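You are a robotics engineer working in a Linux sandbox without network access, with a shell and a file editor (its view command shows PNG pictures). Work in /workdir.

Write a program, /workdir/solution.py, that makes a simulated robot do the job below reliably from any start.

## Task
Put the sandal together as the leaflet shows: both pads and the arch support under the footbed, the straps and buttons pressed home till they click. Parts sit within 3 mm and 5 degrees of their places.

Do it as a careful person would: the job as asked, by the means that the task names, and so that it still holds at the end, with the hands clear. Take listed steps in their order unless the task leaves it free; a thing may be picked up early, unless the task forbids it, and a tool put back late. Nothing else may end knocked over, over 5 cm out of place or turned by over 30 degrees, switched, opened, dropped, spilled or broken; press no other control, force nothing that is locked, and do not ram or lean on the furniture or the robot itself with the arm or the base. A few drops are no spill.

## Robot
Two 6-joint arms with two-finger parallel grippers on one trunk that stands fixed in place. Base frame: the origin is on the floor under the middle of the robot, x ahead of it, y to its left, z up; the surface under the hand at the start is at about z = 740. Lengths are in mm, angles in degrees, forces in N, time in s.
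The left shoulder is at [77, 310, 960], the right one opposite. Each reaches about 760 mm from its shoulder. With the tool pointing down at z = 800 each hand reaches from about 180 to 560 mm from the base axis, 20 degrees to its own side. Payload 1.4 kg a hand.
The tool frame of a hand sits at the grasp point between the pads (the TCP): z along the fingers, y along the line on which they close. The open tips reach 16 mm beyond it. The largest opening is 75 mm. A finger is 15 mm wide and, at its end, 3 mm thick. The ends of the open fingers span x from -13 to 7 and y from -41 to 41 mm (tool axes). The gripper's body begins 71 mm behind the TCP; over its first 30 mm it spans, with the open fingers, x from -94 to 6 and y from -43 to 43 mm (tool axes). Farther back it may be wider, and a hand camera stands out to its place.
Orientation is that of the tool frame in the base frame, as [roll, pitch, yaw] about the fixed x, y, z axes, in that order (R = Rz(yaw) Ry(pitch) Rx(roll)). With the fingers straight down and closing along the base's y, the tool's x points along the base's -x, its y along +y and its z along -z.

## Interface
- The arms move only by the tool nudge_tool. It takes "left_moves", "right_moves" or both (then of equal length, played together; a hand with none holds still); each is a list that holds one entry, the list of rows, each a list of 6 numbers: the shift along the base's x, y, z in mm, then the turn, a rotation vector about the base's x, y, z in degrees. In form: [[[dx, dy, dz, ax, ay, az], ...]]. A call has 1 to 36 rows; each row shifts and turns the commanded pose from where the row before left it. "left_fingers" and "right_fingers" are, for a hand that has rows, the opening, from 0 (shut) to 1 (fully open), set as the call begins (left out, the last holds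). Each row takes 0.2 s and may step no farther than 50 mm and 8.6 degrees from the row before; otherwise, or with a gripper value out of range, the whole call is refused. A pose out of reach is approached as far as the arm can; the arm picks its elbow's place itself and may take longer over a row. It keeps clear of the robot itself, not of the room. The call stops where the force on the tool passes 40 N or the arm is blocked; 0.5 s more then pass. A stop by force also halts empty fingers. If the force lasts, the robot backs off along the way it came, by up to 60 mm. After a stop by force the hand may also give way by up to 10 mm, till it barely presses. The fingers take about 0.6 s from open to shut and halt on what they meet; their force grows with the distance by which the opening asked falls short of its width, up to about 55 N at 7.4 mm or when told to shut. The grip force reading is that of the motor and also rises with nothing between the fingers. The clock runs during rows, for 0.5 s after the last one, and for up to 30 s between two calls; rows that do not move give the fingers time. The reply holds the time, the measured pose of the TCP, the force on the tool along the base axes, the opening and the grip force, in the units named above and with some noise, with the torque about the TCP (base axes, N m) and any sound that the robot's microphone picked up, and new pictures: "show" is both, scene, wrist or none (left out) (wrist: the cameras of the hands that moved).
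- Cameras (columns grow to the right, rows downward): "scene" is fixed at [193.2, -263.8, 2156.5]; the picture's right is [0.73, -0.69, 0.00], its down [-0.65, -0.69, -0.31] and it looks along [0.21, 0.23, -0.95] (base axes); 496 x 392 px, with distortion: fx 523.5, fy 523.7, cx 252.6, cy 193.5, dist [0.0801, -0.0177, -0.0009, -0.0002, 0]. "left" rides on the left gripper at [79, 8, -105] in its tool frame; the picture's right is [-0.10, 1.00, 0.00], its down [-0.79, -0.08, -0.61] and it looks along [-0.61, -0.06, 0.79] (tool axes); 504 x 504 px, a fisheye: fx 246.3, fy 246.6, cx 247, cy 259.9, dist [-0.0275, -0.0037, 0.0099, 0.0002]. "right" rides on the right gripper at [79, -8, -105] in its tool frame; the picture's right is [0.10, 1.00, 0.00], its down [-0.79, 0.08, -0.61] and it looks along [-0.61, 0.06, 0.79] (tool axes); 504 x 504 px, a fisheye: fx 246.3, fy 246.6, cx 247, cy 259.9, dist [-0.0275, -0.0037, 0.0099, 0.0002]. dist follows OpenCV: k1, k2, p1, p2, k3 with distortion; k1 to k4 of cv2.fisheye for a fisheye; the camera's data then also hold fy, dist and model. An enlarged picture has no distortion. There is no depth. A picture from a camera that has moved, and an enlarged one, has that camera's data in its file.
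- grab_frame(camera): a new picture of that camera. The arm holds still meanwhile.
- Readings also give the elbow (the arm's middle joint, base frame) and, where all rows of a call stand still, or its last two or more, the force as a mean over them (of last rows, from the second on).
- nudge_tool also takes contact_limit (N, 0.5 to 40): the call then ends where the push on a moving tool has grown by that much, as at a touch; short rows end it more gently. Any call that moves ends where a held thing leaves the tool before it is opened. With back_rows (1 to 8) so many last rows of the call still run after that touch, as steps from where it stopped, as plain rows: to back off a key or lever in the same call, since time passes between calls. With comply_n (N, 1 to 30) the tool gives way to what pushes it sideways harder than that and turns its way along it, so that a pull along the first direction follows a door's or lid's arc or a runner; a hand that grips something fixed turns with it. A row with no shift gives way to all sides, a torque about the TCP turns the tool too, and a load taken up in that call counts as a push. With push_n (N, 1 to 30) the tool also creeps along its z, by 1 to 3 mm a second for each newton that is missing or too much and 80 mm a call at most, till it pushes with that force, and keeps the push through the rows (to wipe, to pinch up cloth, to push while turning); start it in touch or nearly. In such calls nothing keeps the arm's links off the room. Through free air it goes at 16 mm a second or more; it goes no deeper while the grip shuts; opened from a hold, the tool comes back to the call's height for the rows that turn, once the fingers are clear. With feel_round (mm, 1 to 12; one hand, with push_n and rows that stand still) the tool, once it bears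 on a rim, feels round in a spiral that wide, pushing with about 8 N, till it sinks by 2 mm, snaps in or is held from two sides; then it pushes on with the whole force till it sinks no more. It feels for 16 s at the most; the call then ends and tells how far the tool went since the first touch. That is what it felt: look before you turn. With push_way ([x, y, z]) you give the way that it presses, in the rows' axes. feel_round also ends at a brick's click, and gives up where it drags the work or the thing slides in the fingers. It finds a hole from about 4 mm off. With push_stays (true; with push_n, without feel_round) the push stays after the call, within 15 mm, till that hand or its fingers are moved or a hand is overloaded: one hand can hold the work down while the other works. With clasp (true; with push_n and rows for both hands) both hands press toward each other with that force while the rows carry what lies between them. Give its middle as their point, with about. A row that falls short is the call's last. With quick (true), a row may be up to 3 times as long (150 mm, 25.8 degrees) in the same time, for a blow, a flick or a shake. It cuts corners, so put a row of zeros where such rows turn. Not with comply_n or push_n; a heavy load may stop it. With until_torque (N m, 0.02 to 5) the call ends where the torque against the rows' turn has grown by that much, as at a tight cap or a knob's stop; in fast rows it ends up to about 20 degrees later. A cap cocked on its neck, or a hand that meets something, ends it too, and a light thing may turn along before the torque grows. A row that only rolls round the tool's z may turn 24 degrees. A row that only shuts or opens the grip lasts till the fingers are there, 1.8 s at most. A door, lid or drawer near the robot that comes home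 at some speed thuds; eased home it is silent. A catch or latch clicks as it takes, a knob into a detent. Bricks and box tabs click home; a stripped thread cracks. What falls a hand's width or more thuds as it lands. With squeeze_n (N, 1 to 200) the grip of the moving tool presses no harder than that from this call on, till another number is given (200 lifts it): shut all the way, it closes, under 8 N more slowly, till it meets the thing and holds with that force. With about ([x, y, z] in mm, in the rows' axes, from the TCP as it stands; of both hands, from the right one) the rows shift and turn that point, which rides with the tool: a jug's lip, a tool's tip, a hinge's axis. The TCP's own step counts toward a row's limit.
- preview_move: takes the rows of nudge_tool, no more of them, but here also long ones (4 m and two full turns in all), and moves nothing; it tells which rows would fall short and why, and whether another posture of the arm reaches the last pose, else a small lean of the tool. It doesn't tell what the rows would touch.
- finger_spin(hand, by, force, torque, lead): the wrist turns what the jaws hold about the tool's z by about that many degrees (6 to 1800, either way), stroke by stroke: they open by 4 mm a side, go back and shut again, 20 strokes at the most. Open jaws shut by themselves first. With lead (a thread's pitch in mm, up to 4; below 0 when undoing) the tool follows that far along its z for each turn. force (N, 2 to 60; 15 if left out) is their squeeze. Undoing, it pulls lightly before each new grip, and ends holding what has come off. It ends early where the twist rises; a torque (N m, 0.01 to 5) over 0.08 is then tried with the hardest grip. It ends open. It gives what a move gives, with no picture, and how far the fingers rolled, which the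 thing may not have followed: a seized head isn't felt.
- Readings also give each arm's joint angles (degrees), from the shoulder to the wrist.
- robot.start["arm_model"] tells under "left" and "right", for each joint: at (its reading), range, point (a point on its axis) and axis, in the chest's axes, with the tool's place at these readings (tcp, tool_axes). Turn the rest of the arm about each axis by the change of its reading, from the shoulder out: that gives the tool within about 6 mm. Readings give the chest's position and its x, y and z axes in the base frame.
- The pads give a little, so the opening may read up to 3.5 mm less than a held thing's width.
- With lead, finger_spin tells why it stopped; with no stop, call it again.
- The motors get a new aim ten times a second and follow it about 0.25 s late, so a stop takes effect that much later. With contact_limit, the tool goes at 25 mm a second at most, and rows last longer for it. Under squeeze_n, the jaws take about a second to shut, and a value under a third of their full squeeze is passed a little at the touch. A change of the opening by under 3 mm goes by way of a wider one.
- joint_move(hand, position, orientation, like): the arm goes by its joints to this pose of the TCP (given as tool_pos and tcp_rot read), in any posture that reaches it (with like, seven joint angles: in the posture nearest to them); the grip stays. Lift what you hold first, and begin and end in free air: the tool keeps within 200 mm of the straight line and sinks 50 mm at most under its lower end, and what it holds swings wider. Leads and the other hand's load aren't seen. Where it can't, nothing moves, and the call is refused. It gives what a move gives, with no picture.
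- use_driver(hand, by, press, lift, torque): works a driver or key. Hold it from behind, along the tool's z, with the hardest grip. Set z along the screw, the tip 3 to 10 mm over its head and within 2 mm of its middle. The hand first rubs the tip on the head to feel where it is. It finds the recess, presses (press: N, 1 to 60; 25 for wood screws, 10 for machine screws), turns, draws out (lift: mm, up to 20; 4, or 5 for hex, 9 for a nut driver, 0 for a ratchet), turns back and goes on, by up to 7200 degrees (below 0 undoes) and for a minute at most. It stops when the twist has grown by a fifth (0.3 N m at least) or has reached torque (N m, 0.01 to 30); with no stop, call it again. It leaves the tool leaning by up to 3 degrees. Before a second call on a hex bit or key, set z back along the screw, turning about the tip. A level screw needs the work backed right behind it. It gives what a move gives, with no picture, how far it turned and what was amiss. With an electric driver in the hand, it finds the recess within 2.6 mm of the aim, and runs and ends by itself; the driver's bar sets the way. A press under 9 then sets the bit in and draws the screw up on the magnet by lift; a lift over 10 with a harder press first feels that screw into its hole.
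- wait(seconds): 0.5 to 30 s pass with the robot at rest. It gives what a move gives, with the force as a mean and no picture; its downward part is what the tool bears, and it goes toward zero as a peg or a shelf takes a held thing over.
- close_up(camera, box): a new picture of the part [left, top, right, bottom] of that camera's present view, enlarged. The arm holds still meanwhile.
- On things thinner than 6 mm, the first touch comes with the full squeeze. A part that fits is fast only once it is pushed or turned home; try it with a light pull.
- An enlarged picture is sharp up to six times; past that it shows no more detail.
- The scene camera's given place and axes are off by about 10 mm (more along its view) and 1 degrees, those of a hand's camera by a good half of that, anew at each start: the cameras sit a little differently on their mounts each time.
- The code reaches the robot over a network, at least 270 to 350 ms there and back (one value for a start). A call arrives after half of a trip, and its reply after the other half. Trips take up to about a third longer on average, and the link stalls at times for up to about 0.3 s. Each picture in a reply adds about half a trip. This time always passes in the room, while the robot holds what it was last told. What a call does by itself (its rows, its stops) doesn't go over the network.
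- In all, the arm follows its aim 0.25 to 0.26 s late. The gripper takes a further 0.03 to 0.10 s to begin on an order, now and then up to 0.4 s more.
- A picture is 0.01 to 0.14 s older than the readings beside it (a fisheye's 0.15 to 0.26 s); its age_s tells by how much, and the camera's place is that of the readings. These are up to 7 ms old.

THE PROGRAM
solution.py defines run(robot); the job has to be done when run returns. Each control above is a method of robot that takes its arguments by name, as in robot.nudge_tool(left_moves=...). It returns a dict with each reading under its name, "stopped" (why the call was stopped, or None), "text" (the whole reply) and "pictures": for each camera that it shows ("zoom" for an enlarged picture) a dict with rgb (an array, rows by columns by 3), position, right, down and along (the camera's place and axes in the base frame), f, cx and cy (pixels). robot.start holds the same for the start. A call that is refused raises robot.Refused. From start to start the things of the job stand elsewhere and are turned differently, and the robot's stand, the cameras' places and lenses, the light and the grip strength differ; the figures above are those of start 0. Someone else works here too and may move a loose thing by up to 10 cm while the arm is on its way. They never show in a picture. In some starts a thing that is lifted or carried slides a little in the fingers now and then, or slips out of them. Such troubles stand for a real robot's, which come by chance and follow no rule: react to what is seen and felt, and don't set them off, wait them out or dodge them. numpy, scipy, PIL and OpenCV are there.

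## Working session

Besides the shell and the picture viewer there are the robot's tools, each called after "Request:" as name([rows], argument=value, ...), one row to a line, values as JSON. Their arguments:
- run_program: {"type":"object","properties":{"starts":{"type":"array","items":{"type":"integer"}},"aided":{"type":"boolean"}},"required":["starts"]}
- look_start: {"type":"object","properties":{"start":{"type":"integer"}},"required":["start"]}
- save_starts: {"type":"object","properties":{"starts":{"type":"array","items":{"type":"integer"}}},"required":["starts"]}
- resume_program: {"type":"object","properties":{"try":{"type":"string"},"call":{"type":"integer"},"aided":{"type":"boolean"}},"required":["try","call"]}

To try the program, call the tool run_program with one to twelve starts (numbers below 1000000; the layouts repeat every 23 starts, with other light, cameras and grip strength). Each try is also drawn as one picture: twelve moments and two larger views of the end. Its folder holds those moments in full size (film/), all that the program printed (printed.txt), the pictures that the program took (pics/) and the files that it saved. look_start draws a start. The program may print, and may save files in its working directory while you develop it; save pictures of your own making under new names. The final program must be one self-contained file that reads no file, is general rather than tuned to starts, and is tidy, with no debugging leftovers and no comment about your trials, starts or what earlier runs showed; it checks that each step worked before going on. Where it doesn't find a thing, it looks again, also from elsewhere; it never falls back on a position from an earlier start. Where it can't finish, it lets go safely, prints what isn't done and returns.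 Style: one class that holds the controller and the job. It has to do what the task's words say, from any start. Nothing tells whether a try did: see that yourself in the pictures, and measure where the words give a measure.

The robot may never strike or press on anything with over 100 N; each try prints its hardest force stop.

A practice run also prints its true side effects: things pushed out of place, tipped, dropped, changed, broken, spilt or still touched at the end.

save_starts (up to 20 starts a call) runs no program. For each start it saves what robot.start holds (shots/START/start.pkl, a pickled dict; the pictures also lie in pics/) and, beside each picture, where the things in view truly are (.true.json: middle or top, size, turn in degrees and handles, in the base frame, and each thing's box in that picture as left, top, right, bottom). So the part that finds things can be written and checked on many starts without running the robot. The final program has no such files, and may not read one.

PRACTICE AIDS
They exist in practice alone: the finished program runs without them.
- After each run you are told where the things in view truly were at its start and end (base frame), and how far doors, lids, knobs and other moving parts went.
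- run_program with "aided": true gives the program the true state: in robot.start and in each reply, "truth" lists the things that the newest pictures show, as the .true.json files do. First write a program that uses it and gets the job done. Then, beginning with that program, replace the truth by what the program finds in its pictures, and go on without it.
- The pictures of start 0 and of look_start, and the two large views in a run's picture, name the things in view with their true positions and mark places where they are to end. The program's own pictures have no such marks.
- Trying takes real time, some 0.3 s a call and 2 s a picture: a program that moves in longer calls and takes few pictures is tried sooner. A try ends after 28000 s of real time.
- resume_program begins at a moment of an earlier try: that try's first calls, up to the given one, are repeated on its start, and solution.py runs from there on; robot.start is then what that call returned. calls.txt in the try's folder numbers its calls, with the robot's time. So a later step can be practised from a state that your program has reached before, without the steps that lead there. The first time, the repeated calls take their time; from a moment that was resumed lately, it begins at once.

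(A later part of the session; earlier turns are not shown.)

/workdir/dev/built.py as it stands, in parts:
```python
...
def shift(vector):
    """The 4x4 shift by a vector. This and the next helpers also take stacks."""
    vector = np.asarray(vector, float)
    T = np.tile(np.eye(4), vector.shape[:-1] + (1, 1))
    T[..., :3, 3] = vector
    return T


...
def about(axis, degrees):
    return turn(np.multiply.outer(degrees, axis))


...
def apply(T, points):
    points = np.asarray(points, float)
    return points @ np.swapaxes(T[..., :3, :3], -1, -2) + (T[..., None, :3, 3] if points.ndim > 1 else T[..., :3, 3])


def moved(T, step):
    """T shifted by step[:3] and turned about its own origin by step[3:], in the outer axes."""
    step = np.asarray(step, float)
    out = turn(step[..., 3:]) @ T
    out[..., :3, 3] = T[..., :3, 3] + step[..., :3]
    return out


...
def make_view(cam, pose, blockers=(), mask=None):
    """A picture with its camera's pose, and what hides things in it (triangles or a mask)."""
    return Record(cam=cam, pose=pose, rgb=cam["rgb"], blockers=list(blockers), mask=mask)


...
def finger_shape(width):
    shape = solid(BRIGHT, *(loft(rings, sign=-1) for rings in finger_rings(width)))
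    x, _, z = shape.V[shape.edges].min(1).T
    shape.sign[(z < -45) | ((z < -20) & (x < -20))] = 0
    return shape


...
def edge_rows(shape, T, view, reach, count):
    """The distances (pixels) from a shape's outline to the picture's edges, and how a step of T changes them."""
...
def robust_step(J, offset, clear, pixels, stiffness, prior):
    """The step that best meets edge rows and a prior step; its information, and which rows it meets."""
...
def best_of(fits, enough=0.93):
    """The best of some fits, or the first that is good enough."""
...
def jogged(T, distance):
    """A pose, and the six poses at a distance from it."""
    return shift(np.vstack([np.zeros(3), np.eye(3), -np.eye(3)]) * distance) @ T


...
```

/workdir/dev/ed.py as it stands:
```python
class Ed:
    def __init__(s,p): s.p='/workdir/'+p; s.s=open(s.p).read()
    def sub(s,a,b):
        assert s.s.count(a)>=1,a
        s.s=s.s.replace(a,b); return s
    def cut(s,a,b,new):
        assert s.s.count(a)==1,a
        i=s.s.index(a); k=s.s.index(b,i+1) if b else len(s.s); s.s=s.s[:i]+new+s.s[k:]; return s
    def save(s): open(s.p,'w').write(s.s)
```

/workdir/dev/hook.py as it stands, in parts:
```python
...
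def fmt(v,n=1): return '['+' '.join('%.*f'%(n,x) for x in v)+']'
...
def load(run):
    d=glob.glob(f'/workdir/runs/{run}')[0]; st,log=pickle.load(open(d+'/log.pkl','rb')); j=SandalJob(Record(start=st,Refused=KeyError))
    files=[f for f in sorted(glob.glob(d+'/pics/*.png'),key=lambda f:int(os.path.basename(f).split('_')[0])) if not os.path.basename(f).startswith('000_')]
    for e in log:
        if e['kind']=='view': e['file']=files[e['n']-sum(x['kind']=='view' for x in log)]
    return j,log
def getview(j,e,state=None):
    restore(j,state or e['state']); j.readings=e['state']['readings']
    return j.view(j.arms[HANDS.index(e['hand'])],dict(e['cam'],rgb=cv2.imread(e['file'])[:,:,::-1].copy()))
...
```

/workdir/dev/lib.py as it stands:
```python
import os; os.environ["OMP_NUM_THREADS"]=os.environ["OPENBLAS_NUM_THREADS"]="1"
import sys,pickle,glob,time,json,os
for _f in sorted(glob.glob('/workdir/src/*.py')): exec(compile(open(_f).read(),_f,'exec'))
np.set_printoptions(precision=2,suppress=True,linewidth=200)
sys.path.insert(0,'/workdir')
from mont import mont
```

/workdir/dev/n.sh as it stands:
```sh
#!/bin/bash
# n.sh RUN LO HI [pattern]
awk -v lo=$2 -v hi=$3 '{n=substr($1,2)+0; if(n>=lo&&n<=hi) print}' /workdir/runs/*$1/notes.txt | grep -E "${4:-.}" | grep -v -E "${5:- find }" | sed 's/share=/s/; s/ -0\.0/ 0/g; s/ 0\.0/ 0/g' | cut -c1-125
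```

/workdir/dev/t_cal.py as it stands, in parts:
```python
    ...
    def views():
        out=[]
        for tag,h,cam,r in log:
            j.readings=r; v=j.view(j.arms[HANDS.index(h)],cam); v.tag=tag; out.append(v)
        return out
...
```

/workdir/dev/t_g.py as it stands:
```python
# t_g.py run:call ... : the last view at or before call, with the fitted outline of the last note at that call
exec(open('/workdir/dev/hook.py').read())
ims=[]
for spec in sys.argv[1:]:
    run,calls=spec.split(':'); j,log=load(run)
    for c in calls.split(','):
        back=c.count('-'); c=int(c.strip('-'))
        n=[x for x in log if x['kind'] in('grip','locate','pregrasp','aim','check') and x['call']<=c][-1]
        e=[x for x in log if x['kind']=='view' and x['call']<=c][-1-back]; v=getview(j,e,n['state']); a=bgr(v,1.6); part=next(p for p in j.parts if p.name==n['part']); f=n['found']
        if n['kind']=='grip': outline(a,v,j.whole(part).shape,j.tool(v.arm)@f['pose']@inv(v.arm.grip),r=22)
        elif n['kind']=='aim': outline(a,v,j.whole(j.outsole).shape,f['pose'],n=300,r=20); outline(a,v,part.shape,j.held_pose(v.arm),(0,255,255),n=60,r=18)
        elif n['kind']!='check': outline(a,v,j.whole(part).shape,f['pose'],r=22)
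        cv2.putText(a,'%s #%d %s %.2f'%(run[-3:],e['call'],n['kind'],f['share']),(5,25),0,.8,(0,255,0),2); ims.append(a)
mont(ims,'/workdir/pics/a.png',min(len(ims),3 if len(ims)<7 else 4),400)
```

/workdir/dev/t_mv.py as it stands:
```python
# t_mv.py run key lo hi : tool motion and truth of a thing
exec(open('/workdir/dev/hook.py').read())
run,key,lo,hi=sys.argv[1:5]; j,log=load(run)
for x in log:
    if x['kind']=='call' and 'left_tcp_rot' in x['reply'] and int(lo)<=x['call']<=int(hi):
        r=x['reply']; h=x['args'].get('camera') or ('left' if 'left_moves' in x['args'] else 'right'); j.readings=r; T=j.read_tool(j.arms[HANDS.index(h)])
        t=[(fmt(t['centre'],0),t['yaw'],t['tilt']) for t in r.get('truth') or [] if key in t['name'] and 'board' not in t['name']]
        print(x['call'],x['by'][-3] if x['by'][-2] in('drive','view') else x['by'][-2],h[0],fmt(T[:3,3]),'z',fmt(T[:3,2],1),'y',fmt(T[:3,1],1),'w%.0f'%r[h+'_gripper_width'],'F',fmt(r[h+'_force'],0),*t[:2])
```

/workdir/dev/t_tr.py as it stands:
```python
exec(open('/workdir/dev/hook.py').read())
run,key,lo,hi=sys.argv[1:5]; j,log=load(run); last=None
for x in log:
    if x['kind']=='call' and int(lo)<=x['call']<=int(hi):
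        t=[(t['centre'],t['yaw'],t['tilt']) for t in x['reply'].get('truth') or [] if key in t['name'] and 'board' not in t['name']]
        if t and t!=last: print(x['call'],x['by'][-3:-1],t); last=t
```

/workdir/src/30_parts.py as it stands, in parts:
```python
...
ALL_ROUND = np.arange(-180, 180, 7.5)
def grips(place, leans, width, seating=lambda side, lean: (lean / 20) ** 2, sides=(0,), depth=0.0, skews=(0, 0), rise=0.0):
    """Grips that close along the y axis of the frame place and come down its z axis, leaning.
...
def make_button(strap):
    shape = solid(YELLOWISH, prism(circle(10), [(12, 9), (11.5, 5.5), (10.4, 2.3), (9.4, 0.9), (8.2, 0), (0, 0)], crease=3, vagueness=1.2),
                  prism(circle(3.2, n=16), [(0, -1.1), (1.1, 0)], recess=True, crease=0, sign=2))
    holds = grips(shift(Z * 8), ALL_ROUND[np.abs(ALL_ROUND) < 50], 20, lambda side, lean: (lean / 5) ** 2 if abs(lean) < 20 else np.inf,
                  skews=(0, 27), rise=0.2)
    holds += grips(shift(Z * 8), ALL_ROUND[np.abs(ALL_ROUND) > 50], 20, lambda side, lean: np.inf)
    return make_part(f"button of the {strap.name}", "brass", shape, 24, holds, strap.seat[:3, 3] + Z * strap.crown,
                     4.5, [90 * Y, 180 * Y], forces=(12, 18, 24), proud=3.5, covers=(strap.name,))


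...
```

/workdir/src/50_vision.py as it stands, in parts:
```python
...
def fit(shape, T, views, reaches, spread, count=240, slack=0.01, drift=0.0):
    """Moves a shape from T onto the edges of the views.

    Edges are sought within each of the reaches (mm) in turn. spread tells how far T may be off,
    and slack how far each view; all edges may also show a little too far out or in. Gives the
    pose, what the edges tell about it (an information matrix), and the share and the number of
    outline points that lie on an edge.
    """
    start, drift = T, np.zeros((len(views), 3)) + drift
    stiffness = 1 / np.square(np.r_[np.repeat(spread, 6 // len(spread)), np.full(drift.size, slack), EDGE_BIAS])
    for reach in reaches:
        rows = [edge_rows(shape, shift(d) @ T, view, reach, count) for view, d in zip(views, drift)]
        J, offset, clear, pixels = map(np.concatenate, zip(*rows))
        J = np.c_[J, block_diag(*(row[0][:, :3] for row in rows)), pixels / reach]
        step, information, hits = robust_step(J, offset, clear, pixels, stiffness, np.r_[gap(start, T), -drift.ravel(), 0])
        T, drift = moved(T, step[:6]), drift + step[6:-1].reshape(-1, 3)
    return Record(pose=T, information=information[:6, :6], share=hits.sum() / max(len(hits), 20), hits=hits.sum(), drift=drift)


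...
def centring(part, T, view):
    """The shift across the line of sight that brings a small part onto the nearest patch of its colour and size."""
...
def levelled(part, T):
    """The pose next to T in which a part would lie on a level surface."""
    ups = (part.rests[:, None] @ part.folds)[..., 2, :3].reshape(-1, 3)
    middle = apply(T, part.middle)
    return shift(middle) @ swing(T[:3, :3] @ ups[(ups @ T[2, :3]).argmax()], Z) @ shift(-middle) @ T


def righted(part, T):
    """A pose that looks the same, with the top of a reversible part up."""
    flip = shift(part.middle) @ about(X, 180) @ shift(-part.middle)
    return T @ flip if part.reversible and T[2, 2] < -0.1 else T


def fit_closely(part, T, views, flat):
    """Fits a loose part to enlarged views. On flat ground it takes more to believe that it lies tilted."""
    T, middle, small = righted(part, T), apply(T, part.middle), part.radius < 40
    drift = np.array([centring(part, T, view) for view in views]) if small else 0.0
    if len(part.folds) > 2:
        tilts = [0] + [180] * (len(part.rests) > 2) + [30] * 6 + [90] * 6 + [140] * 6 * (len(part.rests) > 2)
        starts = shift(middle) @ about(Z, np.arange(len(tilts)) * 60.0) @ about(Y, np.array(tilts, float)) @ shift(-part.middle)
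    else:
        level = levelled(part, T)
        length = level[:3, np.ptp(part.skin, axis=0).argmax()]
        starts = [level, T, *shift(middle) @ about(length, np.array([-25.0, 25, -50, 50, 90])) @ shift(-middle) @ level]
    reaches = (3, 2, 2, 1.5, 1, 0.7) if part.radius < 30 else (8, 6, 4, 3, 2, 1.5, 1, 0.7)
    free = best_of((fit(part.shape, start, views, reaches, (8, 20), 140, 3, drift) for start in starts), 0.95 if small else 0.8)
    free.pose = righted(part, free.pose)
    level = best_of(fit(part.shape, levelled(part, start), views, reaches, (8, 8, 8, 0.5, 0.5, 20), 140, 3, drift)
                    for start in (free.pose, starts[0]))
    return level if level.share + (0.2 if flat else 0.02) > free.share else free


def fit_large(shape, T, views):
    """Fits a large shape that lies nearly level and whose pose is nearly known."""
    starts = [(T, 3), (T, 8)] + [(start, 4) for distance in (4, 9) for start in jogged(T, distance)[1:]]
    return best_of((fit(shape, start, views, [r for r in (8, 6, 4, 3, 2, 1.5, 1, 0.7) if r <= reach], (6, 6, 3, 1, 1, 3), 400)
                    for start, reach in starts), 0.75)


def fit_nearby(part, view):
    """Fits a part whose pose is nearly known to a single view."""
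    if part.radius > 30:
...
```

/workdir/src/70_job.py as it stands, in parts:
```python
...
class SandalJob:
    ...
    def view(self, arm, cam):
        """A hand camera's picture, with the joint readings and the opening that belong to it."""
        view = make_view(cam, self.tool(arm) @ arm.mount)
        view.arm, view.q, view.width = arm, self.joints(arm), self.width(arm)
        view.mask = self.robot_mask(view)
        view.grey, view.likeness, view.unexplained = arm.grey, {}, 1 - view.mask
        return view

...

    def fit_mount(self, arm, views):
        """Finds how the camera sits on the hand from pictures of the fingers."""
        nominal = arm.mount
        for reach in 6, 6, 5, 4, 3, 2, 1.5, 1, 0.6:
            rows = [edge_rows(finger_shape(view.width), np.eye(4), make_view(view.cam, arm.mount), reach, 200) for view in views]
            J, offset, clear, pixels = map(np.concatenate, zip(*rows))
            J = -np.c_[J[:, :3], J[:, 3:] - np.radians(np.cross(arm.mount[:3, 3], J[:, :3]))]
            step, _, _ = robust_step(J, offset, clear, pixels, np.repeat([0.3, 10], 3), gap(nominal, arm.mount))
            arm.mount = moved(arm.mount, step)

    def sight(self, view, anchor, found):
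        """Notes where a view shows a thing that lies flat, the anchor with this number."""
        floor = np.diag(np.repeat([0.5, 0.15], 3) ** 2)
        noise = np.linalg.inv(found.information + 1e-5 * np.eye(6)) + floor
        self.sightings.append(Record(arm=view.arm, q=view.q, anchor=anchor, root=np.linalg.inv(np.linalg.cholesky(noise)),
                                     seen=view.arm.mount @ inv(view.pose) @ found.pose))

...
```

View /workdir/pics/a.png

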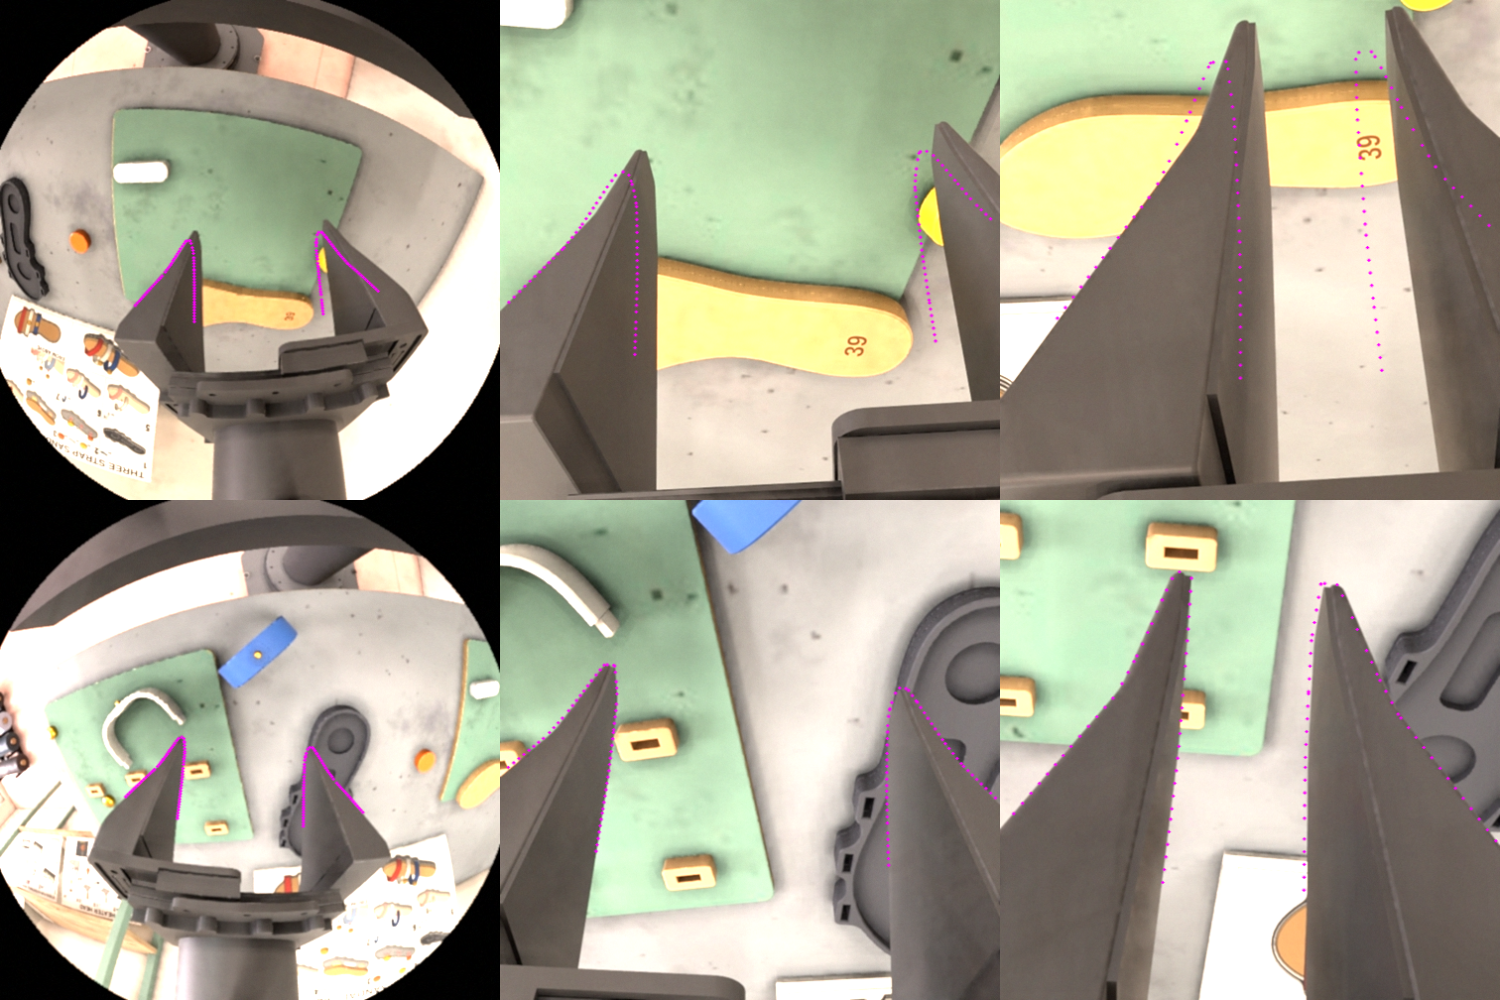

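```bash
cd /workdir && python - <<'E'
import sys; sys.path.insert(0,'dev')
from ed import Ed
e=Ed('src/70_job.py')
e.cut('    def fit_mount(','    def sight(','''    def fit_mount(self, arm, views):
        """Finds how the camera sits on the hand from pictures of the fingers."""
        fingers = [finger_shape(view.width) for view in views]

        def fit_from(mount):
            for reach in 10, 8, 6, 5, 4, 3, 2, 1.5, 1, 0.6:
                rows = [edge_rows(shape, np.eye(4), make_view(view.cam, mount), reach, 200) for shape, view in zip(fingers, views)]
                J, offset, clear, pixels = map(np.concatenate, zip(*rows))
                J = -np.c_[J[:, :3], J[:, 3:] - np.radians(np.cross(mount[:3, 3], J[:, :3]))]
                step, _, hits = robust_step(J, offset, clear, pixels, np.repeat([0.03, 10], 3), gap(arm.mount, mount))
                mount = moved(mount, step)
            return Record(pose=mount, share=hits.mean())

        arm.mount = best_of(map(fit_from, jogged(arm.mount, 10))).pose

''')
e.save()
E
cat > dev/t_mt2.py <<'E'
exec(open('/workdir/dev/hook.py').read())
for run in sys.argv[1:]:
    j,log=load(run); nom=[a.mount for a in j.arms]; sur=[e for e in log if e['kind']=='survey'][0]
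    vs=[e for e in log if e['kind']=='view'][:20]
    for h in 0,1:
        own=vs[h*10+5:h*10+10]; views=[getview(j,e,sur['state']) for e in own]; arm=j.arms[h]; old=arm.mount; arm.mount=nom[h]; t=time.time(); j.fit_mount(arm,views); t=time.time()-t
        sh=[fit(finger_shape(v.width),np.eye(4),[make_view(v.cam,arm.mount)],(0.7,),(.001,.001)).share for v in views]
        print(run[-3:],arm.hand,fmt(gap(arm.mount,nom[h])),'vs old',fmt(gap(arm.mount,old)),fmt(sh,2),'%.1fs'%t)
E
python dev/t_mt2.py 028_start234 028_start232 028_start240 028_start242; dev/n.sh 028_start240 300 700 "bmid" | head -44
```

```text
234 left [-1.5 -9.6 -3.1 0.2 -0.0 0.4] vs old [-3.7 -3.9 -4.5 -0.3 -0.3 1.2] [1.00 0.94 0.99 0.69 0.54] 1.5s
234 right [6.0 -0.5 1.1 0.2 0.2 0.2] vs old [0.2 0.0 0.1 0.0 -0.1 -0.0] [0.97 0.89 0.68 0.39 0.51] 1.7s
232 left [11.8 -4.1 2.2 0.0 -0.3 0.0] vs old [0.4 0.1 0.3 0.1 -0.2 0.0] [0.99 0.94 0.99 0.70 0.44] 2.0s
232 right [1.8 -0.7 2.5 0.6 0.3 0.0] vs old [0.1 0.0 0.1 0.0 -0.0 0.0] [0.97 0.91 1.00 0.73 0.44] 1.8s
240 left [-3.8 0.8 9.6 -0.1 0.3 -0.1] vs old [-0.0 0.0 0.2 -0.0 -0.0 0.0] [0.96 0.96 0.89 0.50 0.65] 1.3s
240 right [6.4 -2.9 -7.7 0.3 0.4 -0.0] vs old [0.1 -0.1 -0.3 -0.0 -0.0 -0.0] [0.98 1.00 0.96 0.66 0.25] 1.4s
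242 left [5.0 -7.3 -0.3 -0.0 -0.2 -0.0] vs old [0.0 -0.2 -0.0 -0.0 -0.0 -0.1] [1.00 0.96 0.99 0.62 0.47] 1.5s
242 right [3.4 -2.5 -9.9 0.1 -0.1 0.2] vs old [-0.0 0.0 -0.2 0.0 0.0 0.0] [0.99 0.92 0.96 0.71 0.93] 1.4s
#302 bmid locate d[0.6 0.2 1.2 12.3 1.8 -2.0] tilt 0 s0.92
#302 bmid plan  hand=1 k=45 cost=1.45 ease=1.45 skew=0.00
#305 bmid pregrasp d[1.6 -1.3 5.4 -0.9 -0.2 0.5] tilt 1 s0.92
#309 bmid closed w 18.8 off=[-0.8 -0.4  0.1 -0.   0.2  0. ] opening=29.97
#311 bmid grip [0.9 0.2 -1.0 -0.5 -1.6 0.3] s1.00
#311 bmid place  place=0 goals=1 cost=0.00
#315 bmid grip [0.3 -0.1 -0.6 -0.2 0.3 0] s0.96
#315 bmid aim [2.6 1.9 1.9 -0.1 0.6 0.5] s0.72
#318 bmid grip [0.3 -0.1 -0.2 -0.3 -0.9 0] s0.99
#318 bmid aim [3.1 1.9 2.1 -0.1 0.8 0.3] s0.77
#319 bmid ready [0.1 -0.1 8.2 -0.2 0 0] F[-1 -1 3]
#320 bmid touch [0.7 0.2 6.5 0.3 -0.2 -0.2] F[-1 -2 8]
#322 bmid aim [3.1 1.9 1.2 -0.2 0.7 0.3] s0.84
#322 bmid entered [0.7 0.3 7.4 0.5 -0.2 14.8] F[-1 -2 8]
#326 bmid grip [0.1 -0.1 -0.1 -0.2 -0.1 0] s0.99
#326 bmid aim [2.7 2.0 1.9 -0.2 0.9 0.4] s0.80
#327 bmid ready [0.1 -0.4 8.1 -0.1 0 0.2] F[-1 -0 3]
#328 bmid touch [0.6 0.2 6.8 0.4 -0.2 -0.1] F[-2 -2 8]
#330 bmid aim [3.1 2.0 1.1 -0.3 0.8 0.3] s0.83
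#330 bmid entered [0.2 0.1 7.6 0.7 -0.2 15.0] F[-2 -2 8]
#334 bmid grip [0.0 0 0 -0.1 -0.1 0] s0.97
#334 bmid aim [3.4 2.0 2.8 -0.3 0.5 0.3] s0.83
#335 bmid ready [0.6 -0.6 8.9 -0.1 -0.1 0.1] F[-0 -0 3]
#336 bmid touch [0.7 0.3 6.0 0.3 -0.2 -0.1] F[-1 -2 7]
#338 bmid aim [3.0 2.0 1.3 -0.2 0.8 0.3] s0.78
#338 bmid entered [1.1 0.3 7.6 0.4 -0.4 14.9] F[-1 -2 7]
#342 bmid grip [0.1 0 -0.1 -0.2 0 0.2] s0.98
#342 bmid aim [2.7 2.0 1.9 0 0.8 0.3] s0.82
#343 bmid ready [0.6 -0.2 8.2 -0.3 0 0.1] F[-0 0 3]
#344 bmid touch [1.0 0.6 6.9 0.2 -0.2 -0.1] F[-4 -2 9]
#346 bmid aim [3.0 2.2 1.2 -0.3 0.7 0.3] s0.83
#346 bmid entered [0.7 0.3 7.7 0.5 -0.2 14.9] F[-4 -2 9]
#351 bmid grip [-0.0 0.1 0.1 0.5 -0.3 0.2] s1.00
#353 bmid down [-0.0 0.1 6.2 0 -0.2 0.1] F[1 -0 7]
#411 bmid locate d[0.6 0.2 -4.2 -92.3 148.2 -19.6] tilt 180 s0.93
#411 bmid plan  hand=0 k=0 cost=inf ease=inf skew=9.24
#468 bmid locate d[0.3 -0.5 -0.1 14.1 3.8 1.7] tilt 0 s0.92
#468 bmid plan  hand=1 k=45 cost=1.45 ease=1.45 skew=0.00
#471 bmid pregrasp d[0.5 0.7 5.0 -0.1 -0.5 1.1] tilt 0 s0.91
#475 bmid closed w 18.7 off=[ 0.2 -0.5  0.2 -0.4  0.1  0.2] opening=29.97
#477 bmid grip [0.7 0.3 -1.5 -0.5 -1.7 -0.3] s1.00
#477 bmid place  place=0 goals=1 cost=0.00
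#481 bmid grip [0.4 0 -0.7 0.1 0.1 -0.3] s0.86
#481 bmid aim [0.4 0.7 2.5 -0.2 0 0.1] s0.79
```

```bash
cd /workdir && python dev/t_tr.py 028_start240 button 300 360 | cut -c1-140 | head -5; python dev/t_g.py 028_start240:302-,302,305,311,318,411-,411,468
```

```text
300 ['locate', 'inspect'] [([284.0, -361.0, 746.0], 39.0, 180), ([187.0, -192.0, 746.0], -41.0, 0)]
310 ['glide', 'drive'] [([285.0, -361.0, 782.0], 39.0, 179), ([187.0, -192.0, 746.0], -41.0, 0)]
311 ['lift', 'look_at'] [([283.0, -361.0, 783.0], 39.0, 180), ([187.0, -192.0, 746.0], -41.0, 0)]
312 ['follow_route', 'drive'] [([411.0, -285.0, 849.0], 13.0, 177), ([187.0, -192.0, 746.0], -41.0, 0)]
313 ['close_in', 'drive'] [([412.0, -287.0, 841.0], 13.0, 177), ([187.0, -192.0, 746.0], -41.0, 0)]
```

View /workdir/pics/a.png

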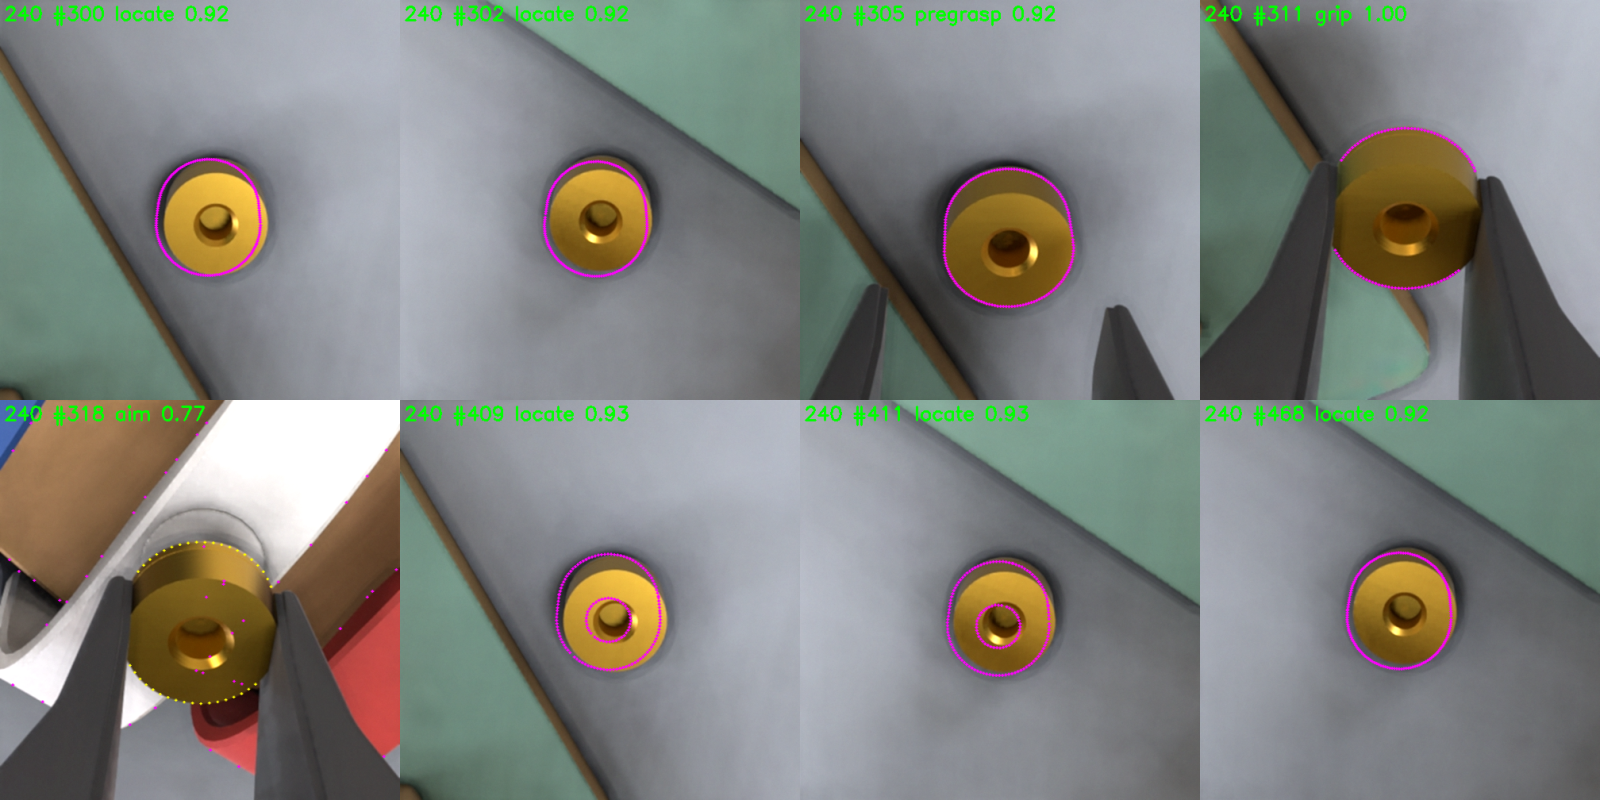

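```bash
cd /workdir && python - <<'E'
import sys; sys.path.insert(0,'dev')
from ed import Ed
e=Ed('src/50_vision.py')
e.sub('share=hits.sum() / max(len(hits), 20), hits=hits.sum(), drift=drift)','share=hits.sum() / max(len(hits), 20), hits=hits.sum(),\n                  merit=2 * hits.sum() - len(hits), drift=drift)')
e.cut('def fit_closely(','def fit_large','''def fit_closely(part, T, views, flat):
    """Fits a loose part to enlarged views. On flat ground it takes more to believe that it lies tilted.

    A round part is tried in all its tilts, and the one that explains the most edge is taken, a button's hole included.
    """
    T, middle, small, is_round = righted(part, T), apply(T, part.middle), part.radius < 40, len(part.folds) > 2
    drift = np.array([centring(part, T, view) for view in views]) if small else 0.0
    if is_round:
        tilts = [0, 180] + [30] * 6 + [90] * 6 + [140] * 6 * (not part.reversible)
        starts = shift(middle) @ about(Z, np.arange(len(tilts)) * 60.0) @ about(Y, np.array(tilts, float)) @ shift(-part.middle)
    else:
        level = levelled(part, T)
        length = level[:3, np.ptp(part.skin, axis=0).argmax()]
        starts = [level, T, *shift(middle) @ about(length, np.array([-25.0, 25, -50, 50, 90])) @ shift(-middle) @ level]
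    reaches = (3, 2, 2, 1.5, 1, 0.7) if part.radius < 30 else (8, 6, 4, 3, 2, 1.5, 1, 0.7)

    def best_from(poses, spread):
        fits = (fit(part.shape, pose, views, reaches, spread, 500 if is_round else 140, 3, drift) for pose in poses)
        found = max(fits, key=lambda found: found.merit) if is_round else best_of(fits, 0.95 if small else 0.8)
        found.pose = righted(part, found.pose)
        return found

    free = best_from(starts, (8, 20))
    level = best_from([levelled(part, pose) for pose in (free.pose, *starts[:1 + is_round])], (8, 8, 8, 0.5, 0.5, 20))
    return level if level.share + (0.2 if flat else 0.02) > free.share else free


''')
e.save()
e=Ed('src/30_parts.py')
e.sub('''    holds += grips(shift(Z * 8), ALL_ROUND[np.abs(ALL_ROUND) > 50], 20, lambda side, lean: np.inf)
''','''    holds += grips(shift(Z * 4), ALL_ROUND[np.abs(ALL_ROUND) > 50], 20, lambda side, lean: np.inf)
''')
e.save()
E
cat dev/t_btn.py; dev/n.sh 028_start250 60 700 "arch|bmid (loc|plan)" | head -24; dev/n.sh 028_start232 454 520 "toe|  " | head; python dev/t_mv.py 028_start232 toe 455 475 | cut -c1-150 | head -14
```

```text
exec(open('/workdir/dev/t_loc.py').read().split("if __name__")[0])
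name=sys.argv[1]; ims=[]
for d in sorted(sum((glob.glob('/workdir/runs/'+r) for r in sys.argv[2:]),[])):
    run=os.path.basename(d); P=None
    for j,e,part,views in locs(run,name,kinds=('locate','pregrasp')):
        tr=next(x for x in load.log if x['kind']=='call' and x['call']==e['call'])['reply'].get('truth') or [] if 0 else []
        if e['kind']=='locate':
            near = distance_to(area(apply(part.pose, part.skin[:200]))) < 8; flat=np.ptp(j.heights([part])[near]) < 1
            f=fit_closely(part,part.pose,views,flat); P=j.settled(part,f.pose); ref=P
        else:
            view=views[0]; ref=P
            part.pose=P; f=fit_nearby(part,view)
        print(run[-3:],e['call'],e['kind'][:3],'old %.2f new %.2f'%(e['found']['share'],f.share),fmt(gap(f.pose,ref)[:3]),'tilt %.0f'%angle(f.pose[:3,2],Z))
        if f.share<0.85:
          for v,dr in zip(views,f.drift):
            a=bgr(v,1.2); outline(a,v,part.shape,shift(dr)@f.pose,n=80,r=26); cv2.putText(a,'%s #%d %.2f'%(run[-3:],e['call'],f.share),(5,25),0,.8,(0,255,0),2); ims.append(a)
if ims: mont(ims[:12],'/workdir/pics/a.png',4,380)
#97 arch locate d[3.2 1.7 0.7 8.1 -88.9 0.6] tilt 29 s0.98
#97 arch plan  hand=0 k=418 cost=8.62 ease=0.25 skew=6.14
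#100 arch pregrasp d[1.0 -2.3 -1.8 -0.5 0.7 0] tilt 30 s0.92
#104 arch closed w 21.3 off=[-0.   0.9 -0.6  0.   0.1 -0. ] opening=34.05
#106 arch grip [0.0 0.2 0 -0.1 0.7 1.1] s0.01
#154 arch locate d[2.6 1.4 -4.6 -50.2 -56.8 3.6] tilt 0 s0.98
#154 arch plan  hand=0 k=416 cost=1.27 ease=0.00 skew=0.00
#157 arch pregrasp d[-0.4 2.3 -3.8 0.1 0.4 0] tilt 0 s1.00
#161 arch closed w 20.6 off=[-0.6 -0.6 -0.1 -0.1  0.2  0. ] opening=32.20
#163 arch grip [-0.4 0.1 0 0 -0.2 0.1] s1.00
#163 arch place  place=0 goals=1 cost=1.27
#167 arch grip [0.0 0 0 0.1 0 0] s0.95
#167 arch aim [1.3 1.0 -2.1 0.1 0.6 0.1] s0.73
#170 arch grip [-0.0 0 0 0 0 0] s0.97
#170 arch aim [1.3 0.1 -1.7 -0.2 0.6 -0.1] s0.73
#174 arch ready [0.0 -0.1 9.6 0 0 -0.1] F[-4 3 3]
#175 arch touch [0.3 -0.2 -0.8 0 0.1 0.4] F[-8 7 7]
#177 arch aim [1.5 0.8 -3.3 0.1 0.6 0] s0.72
#177 arch entered [0.1 -0.9 0.9 -0.3 0.1 0.3] F[-8 7 7]
#184 arch align  s0.83
#184 arch align  s0.78
#184 arch check  off=0.65 s1.00
#344 bmid locate d[1.2 1.3 2.1 50.0 -19.6 -168.2] tilt 36 s0.95
#344 bmid plan  hand=0 k=0 cost=inf ease=11.05 skew=9.24
#454 toe  grip [0.3 -1.0 -0.3 -5.1 -0.1 -3.6] s0.78
#454 toe  place  place=52 goals=1 cost=30.47
#457 toe  grip [-0.0 -0.2 -0.4 -0.1 -0.1 -0.1] s0.85
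#459 toe  down [1.3 0.4 -3.0 0.4 -1.7 -0.5] F[-2 -2 9]
#465 toe  locate d[3.8 -1.0 -7.6 -42.7 -77.9 2.9] tilt 90 s0.08
     #467  thud, thud, thud
#508 foot align  s0.80
#508 foot align  s0.86
#508 foot check  off=0.38 s0.98
#512 toe  locate d[4.7 2.7 -6.0 0.3 -0.9 -7.2] tilt 176 s0.10
455 follow_route r [445.3 75.8 839.0] z [1.0 0.3 -0.0] y [-0.0 -0.0 -1.0] w6 F [-3 -3 6] ('[454 53 803]', -28.0, 1)
456 close_in r [445.2 76.6 832.7] z [1.0 0.3 -0.0] y [-0.0 -0.0 -1.0] w6 F [-2 -4 5] ('[456 52 797]', -28.0, 1)
458 close_in r [445.5 80.5 823.8] z [1.0 0.3 -0.0] y [-0.0 -0.0 -1.0] w6 F [-2 -5 6] ('[457 56 788]', -28.0, 0)
459 press r [445.2 79.6 810.8] z [1.0 0.3 0.0] y [0.0 -0.0 -1.0] w6 F [-2 -2 9] ('[457 56 776]', -29.0, 2)
460 set_fingers r [445.7 78.7 805.9] z [1.0 0.3 0.0] y [0.0 0.0 -1.0] w16 F [-1 -2 6] ('[457 55 775]', -29.0, 0)
461 glide r [416.4 79.7 805.1] z [0.9 0.3 0.0] y [-0.0 0.0 -1.0] w16 F [1 4 -4] ('[443 54 775]', -29.0, 29)
462 follow_route r [416.2 74.7 816.4] z [1.0 0.3 0.0] y [0.0 0.1 -1.0] w74 F [-1 3 3] ('[436 57 767]', -28.0, 61)
464 follow_route r [416.1 74.9 816.9] z [1.0 0.3 0.0] y [0.0 0.1 -1.0] w74 F [0 4 -0] ('[436 57 767]', -28.0, 62)
466 free_hands r [419.1 72.8 824.5] z [1.0 0.3 -0.0] y [-0.0 0.0 -1.0] w75 F [1 2 -4] ('[436 54 770]', -26.0, 52)
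467 follow_route r [248.2 -297.5 1007.8] z [0.1 0.0 -1.0] y [-0.0 1.0 0.0] w75 F [-4 0 -4] ('[454 -96 11]', -60.0, 90)
468 follow_route l [230.6 306.7 1010.3] z [-0.0 0.0 -1.0] y [-0.1 1.0 0.0] w75 F [-0 2 3] ('[454 -96 11]', -60.0, 90)
470 follow_route l [281.2 317.2 997.1] z [-0.0 0.2 -1.0] y [-1.0 0.3 0.1] w75 F [-3 -1 -0] ('[454 -96 11]', -60.0, 90)
472 follow_route l [343.5 344.0 1006.0] z [-0.1 0.6 -0.8] y [1.0 0.2 0.0] w75 F [-4 2 -2] ('[454 -96 11]', -60.0, 90)
474 follow_route l [482.2 338.1 1082.0] z [0.4 0.3 -0.9] y [0.7 0.5 0.5] w75 F [-9 2 -4] ('[454 -96 11]', -60.0, 90)
```

```bash
cd /workdir && python - <<'E'
exec(open('/workdir/dev/hook.py').read())
j,log=load('028_start232')
for x in log:
    if x['kind']=='call' and x['call'] in(462,464,466):
        r=x['reply']; print(x['call'],len(x['args']['right_moves'][0]),np.abs(x['args']['right_moves'][0]).sum(0),r['right_joint angles'],r['text'][:400].split('left_tool')[0], r['text'][-300:].split('chest axes')[1][60:])
import collections
C=collections.Counter()
for d in sorted(glob.glob('/workdir/runs/02[48]*')):
    j,log=load(os.path.basename(d))
    for x in log:
        if x['kind']=='call' and x['name']=='nudge_tool':
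            for l in x['reply']['text'].split('\n'):
                if not l.startswith(('time','left','right','chest','heard')): C[(d[-3:],x['by'][-3],l[:150])]+=1
for k,v in list(C.items())[:20]: print(k,v)
E
python dev/t_g.py 028_start250:100,106,344-,344 028_start232:457,465
```

```text
462 21 [129.62 157.27 311.97  41.72  62.79  17.21] [63.5, 70.1, 0.0, 107.5, -90.9, 136.7, -89.2] time: 1099.3
 
464 21 [136.27 163.17 331.54  43.95  63.9   19.83] [63.5, 69.9, 0.0, 107.7, -90.9, 136.5, -89.1] time: 1101.2
 
466 1 [ 0.82  0.85 19.24  1.52  0.76  0.01] [63.0, 65.5, 0.0, 110.3, -84.4, 136.2, -88.3] time: 1103.2
 
('216', 'follow_route', 'stopped in row 33 (left hand): the held thing left the tool; the commanded pose is now the measured one') 1
('231', 'set_down', 'the right forearm leant on something, up to 26 N') 1
('231', 'withdraw', 'the right forearm leant on something, up to 5 N') 1
('242', 'seat', 'stops so far: 1, the hardest at 40 N') 8
('242', 'seat', 'stopped in row 7 (left hand): the force on the tool passed its limit at 40 N (the readings are from after the stop); the commanded pose is now the mea') 1
('242', 'free_hands', 'stops so far: 1, the hardest at 40 N') 2
('242', 'follow_route', 'stops so far: 1, the hardest at 40 N') 88
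('242', 'close_in', 'stops so far: 1, the hardest at 40 N') 54
('242', 'set_down', 'stops so far: 1, the hardest at 40 N') 2
('242', 'withdraw', 'stops so far: 1, the hardest at 40 N') 9
('242', 'glide', 'stops so far: 1, the hardest at 40 N') 25
('242', 'grasp', 'stops so far: 1, the hardest at 40 N') 8
('242', 'press_home', 'stops so far: 1, the hardest at 40 N') 6
('250', 'free_hands', 'stopped in row 1 (left hand): the held thing left the tool; the commanded pose is now the measured one') 1
```

View /workdir/pics/a.png

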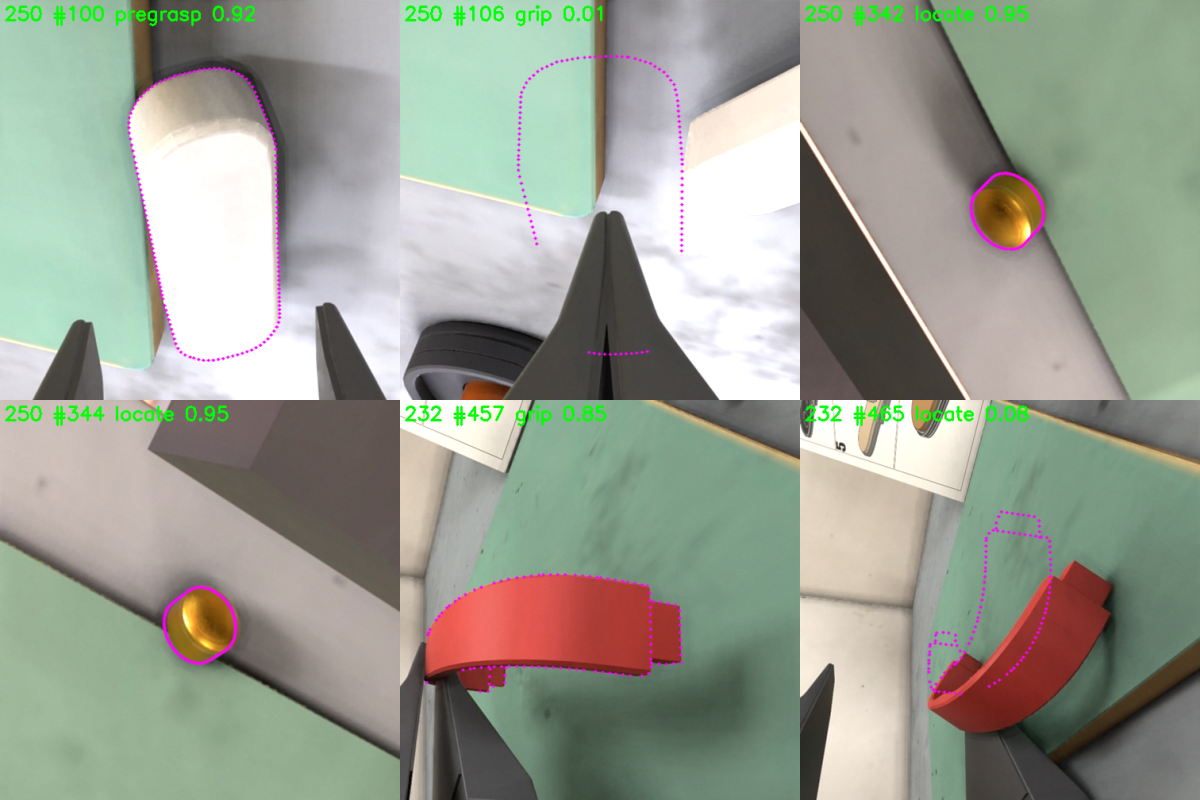

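```bash
cd /workdir; wc -l src/*.py; ls dev; ls runs | tail -20
```

```text
  145 src/10_geom.py
  180 src/20_solid.py
  199 src/30_parts.py
  123 src/40_arm.py
  229 src/50_vision.py
   50 src/60_room.py
  950 src/70_job.py
 1876 total
__pycache__
base.py
build.py
built.py
chart.py
ed.py
ex.py
fing.pkl
hook.py
lib.py
m_fing.py
m_kin.py
m_kin2.py
m_kin3.py
m_kin4.py
m_kin5.py
m_out.py
m_strap.py
n.sh
outlines.txt
params.pkl
shapes.py
sol_main.py
src_024
src_old1
sv.py
t1.py
t_aim.py
t_am.py
t_bh.py
t_bp.py
t_bq.py
t_bs.py
t_btn.py
t_cal.py
t_chk.py
t_chk2.py
t_col.py
t_dz.py
t_feas.py
t_find.py
t_fit.py
t_fr.py
t_fr2.py
t_fr3.py
t_fr4.py
t_g.py
t_hand.py
t_insp.py
t_l0.py
t_lay.py
t_like.py
t_loc.py
t_los.py
t_map.py
t_mis.py
t_mt.py
t_mt2.py
t_mv.py
t_pk.py
t_pm.py
t_pre.py
t_prep.py
t_pull.py
t_rs.py
t_sur.py
t_sv.py
t_tr.py
t_v.py
t_work.py
t_x.py
x_arg.txt
x_feel.py
x_pull.py
023_start173
024_start208
024_start209
024_start211
024_start216
024_start217
024_start219
024_start227
024_start229
025_start229
026_start229
027_start219
028_start230
028_start231
028_start232
028_start234
028_start239
028_start240
028_start242
028_start250
```

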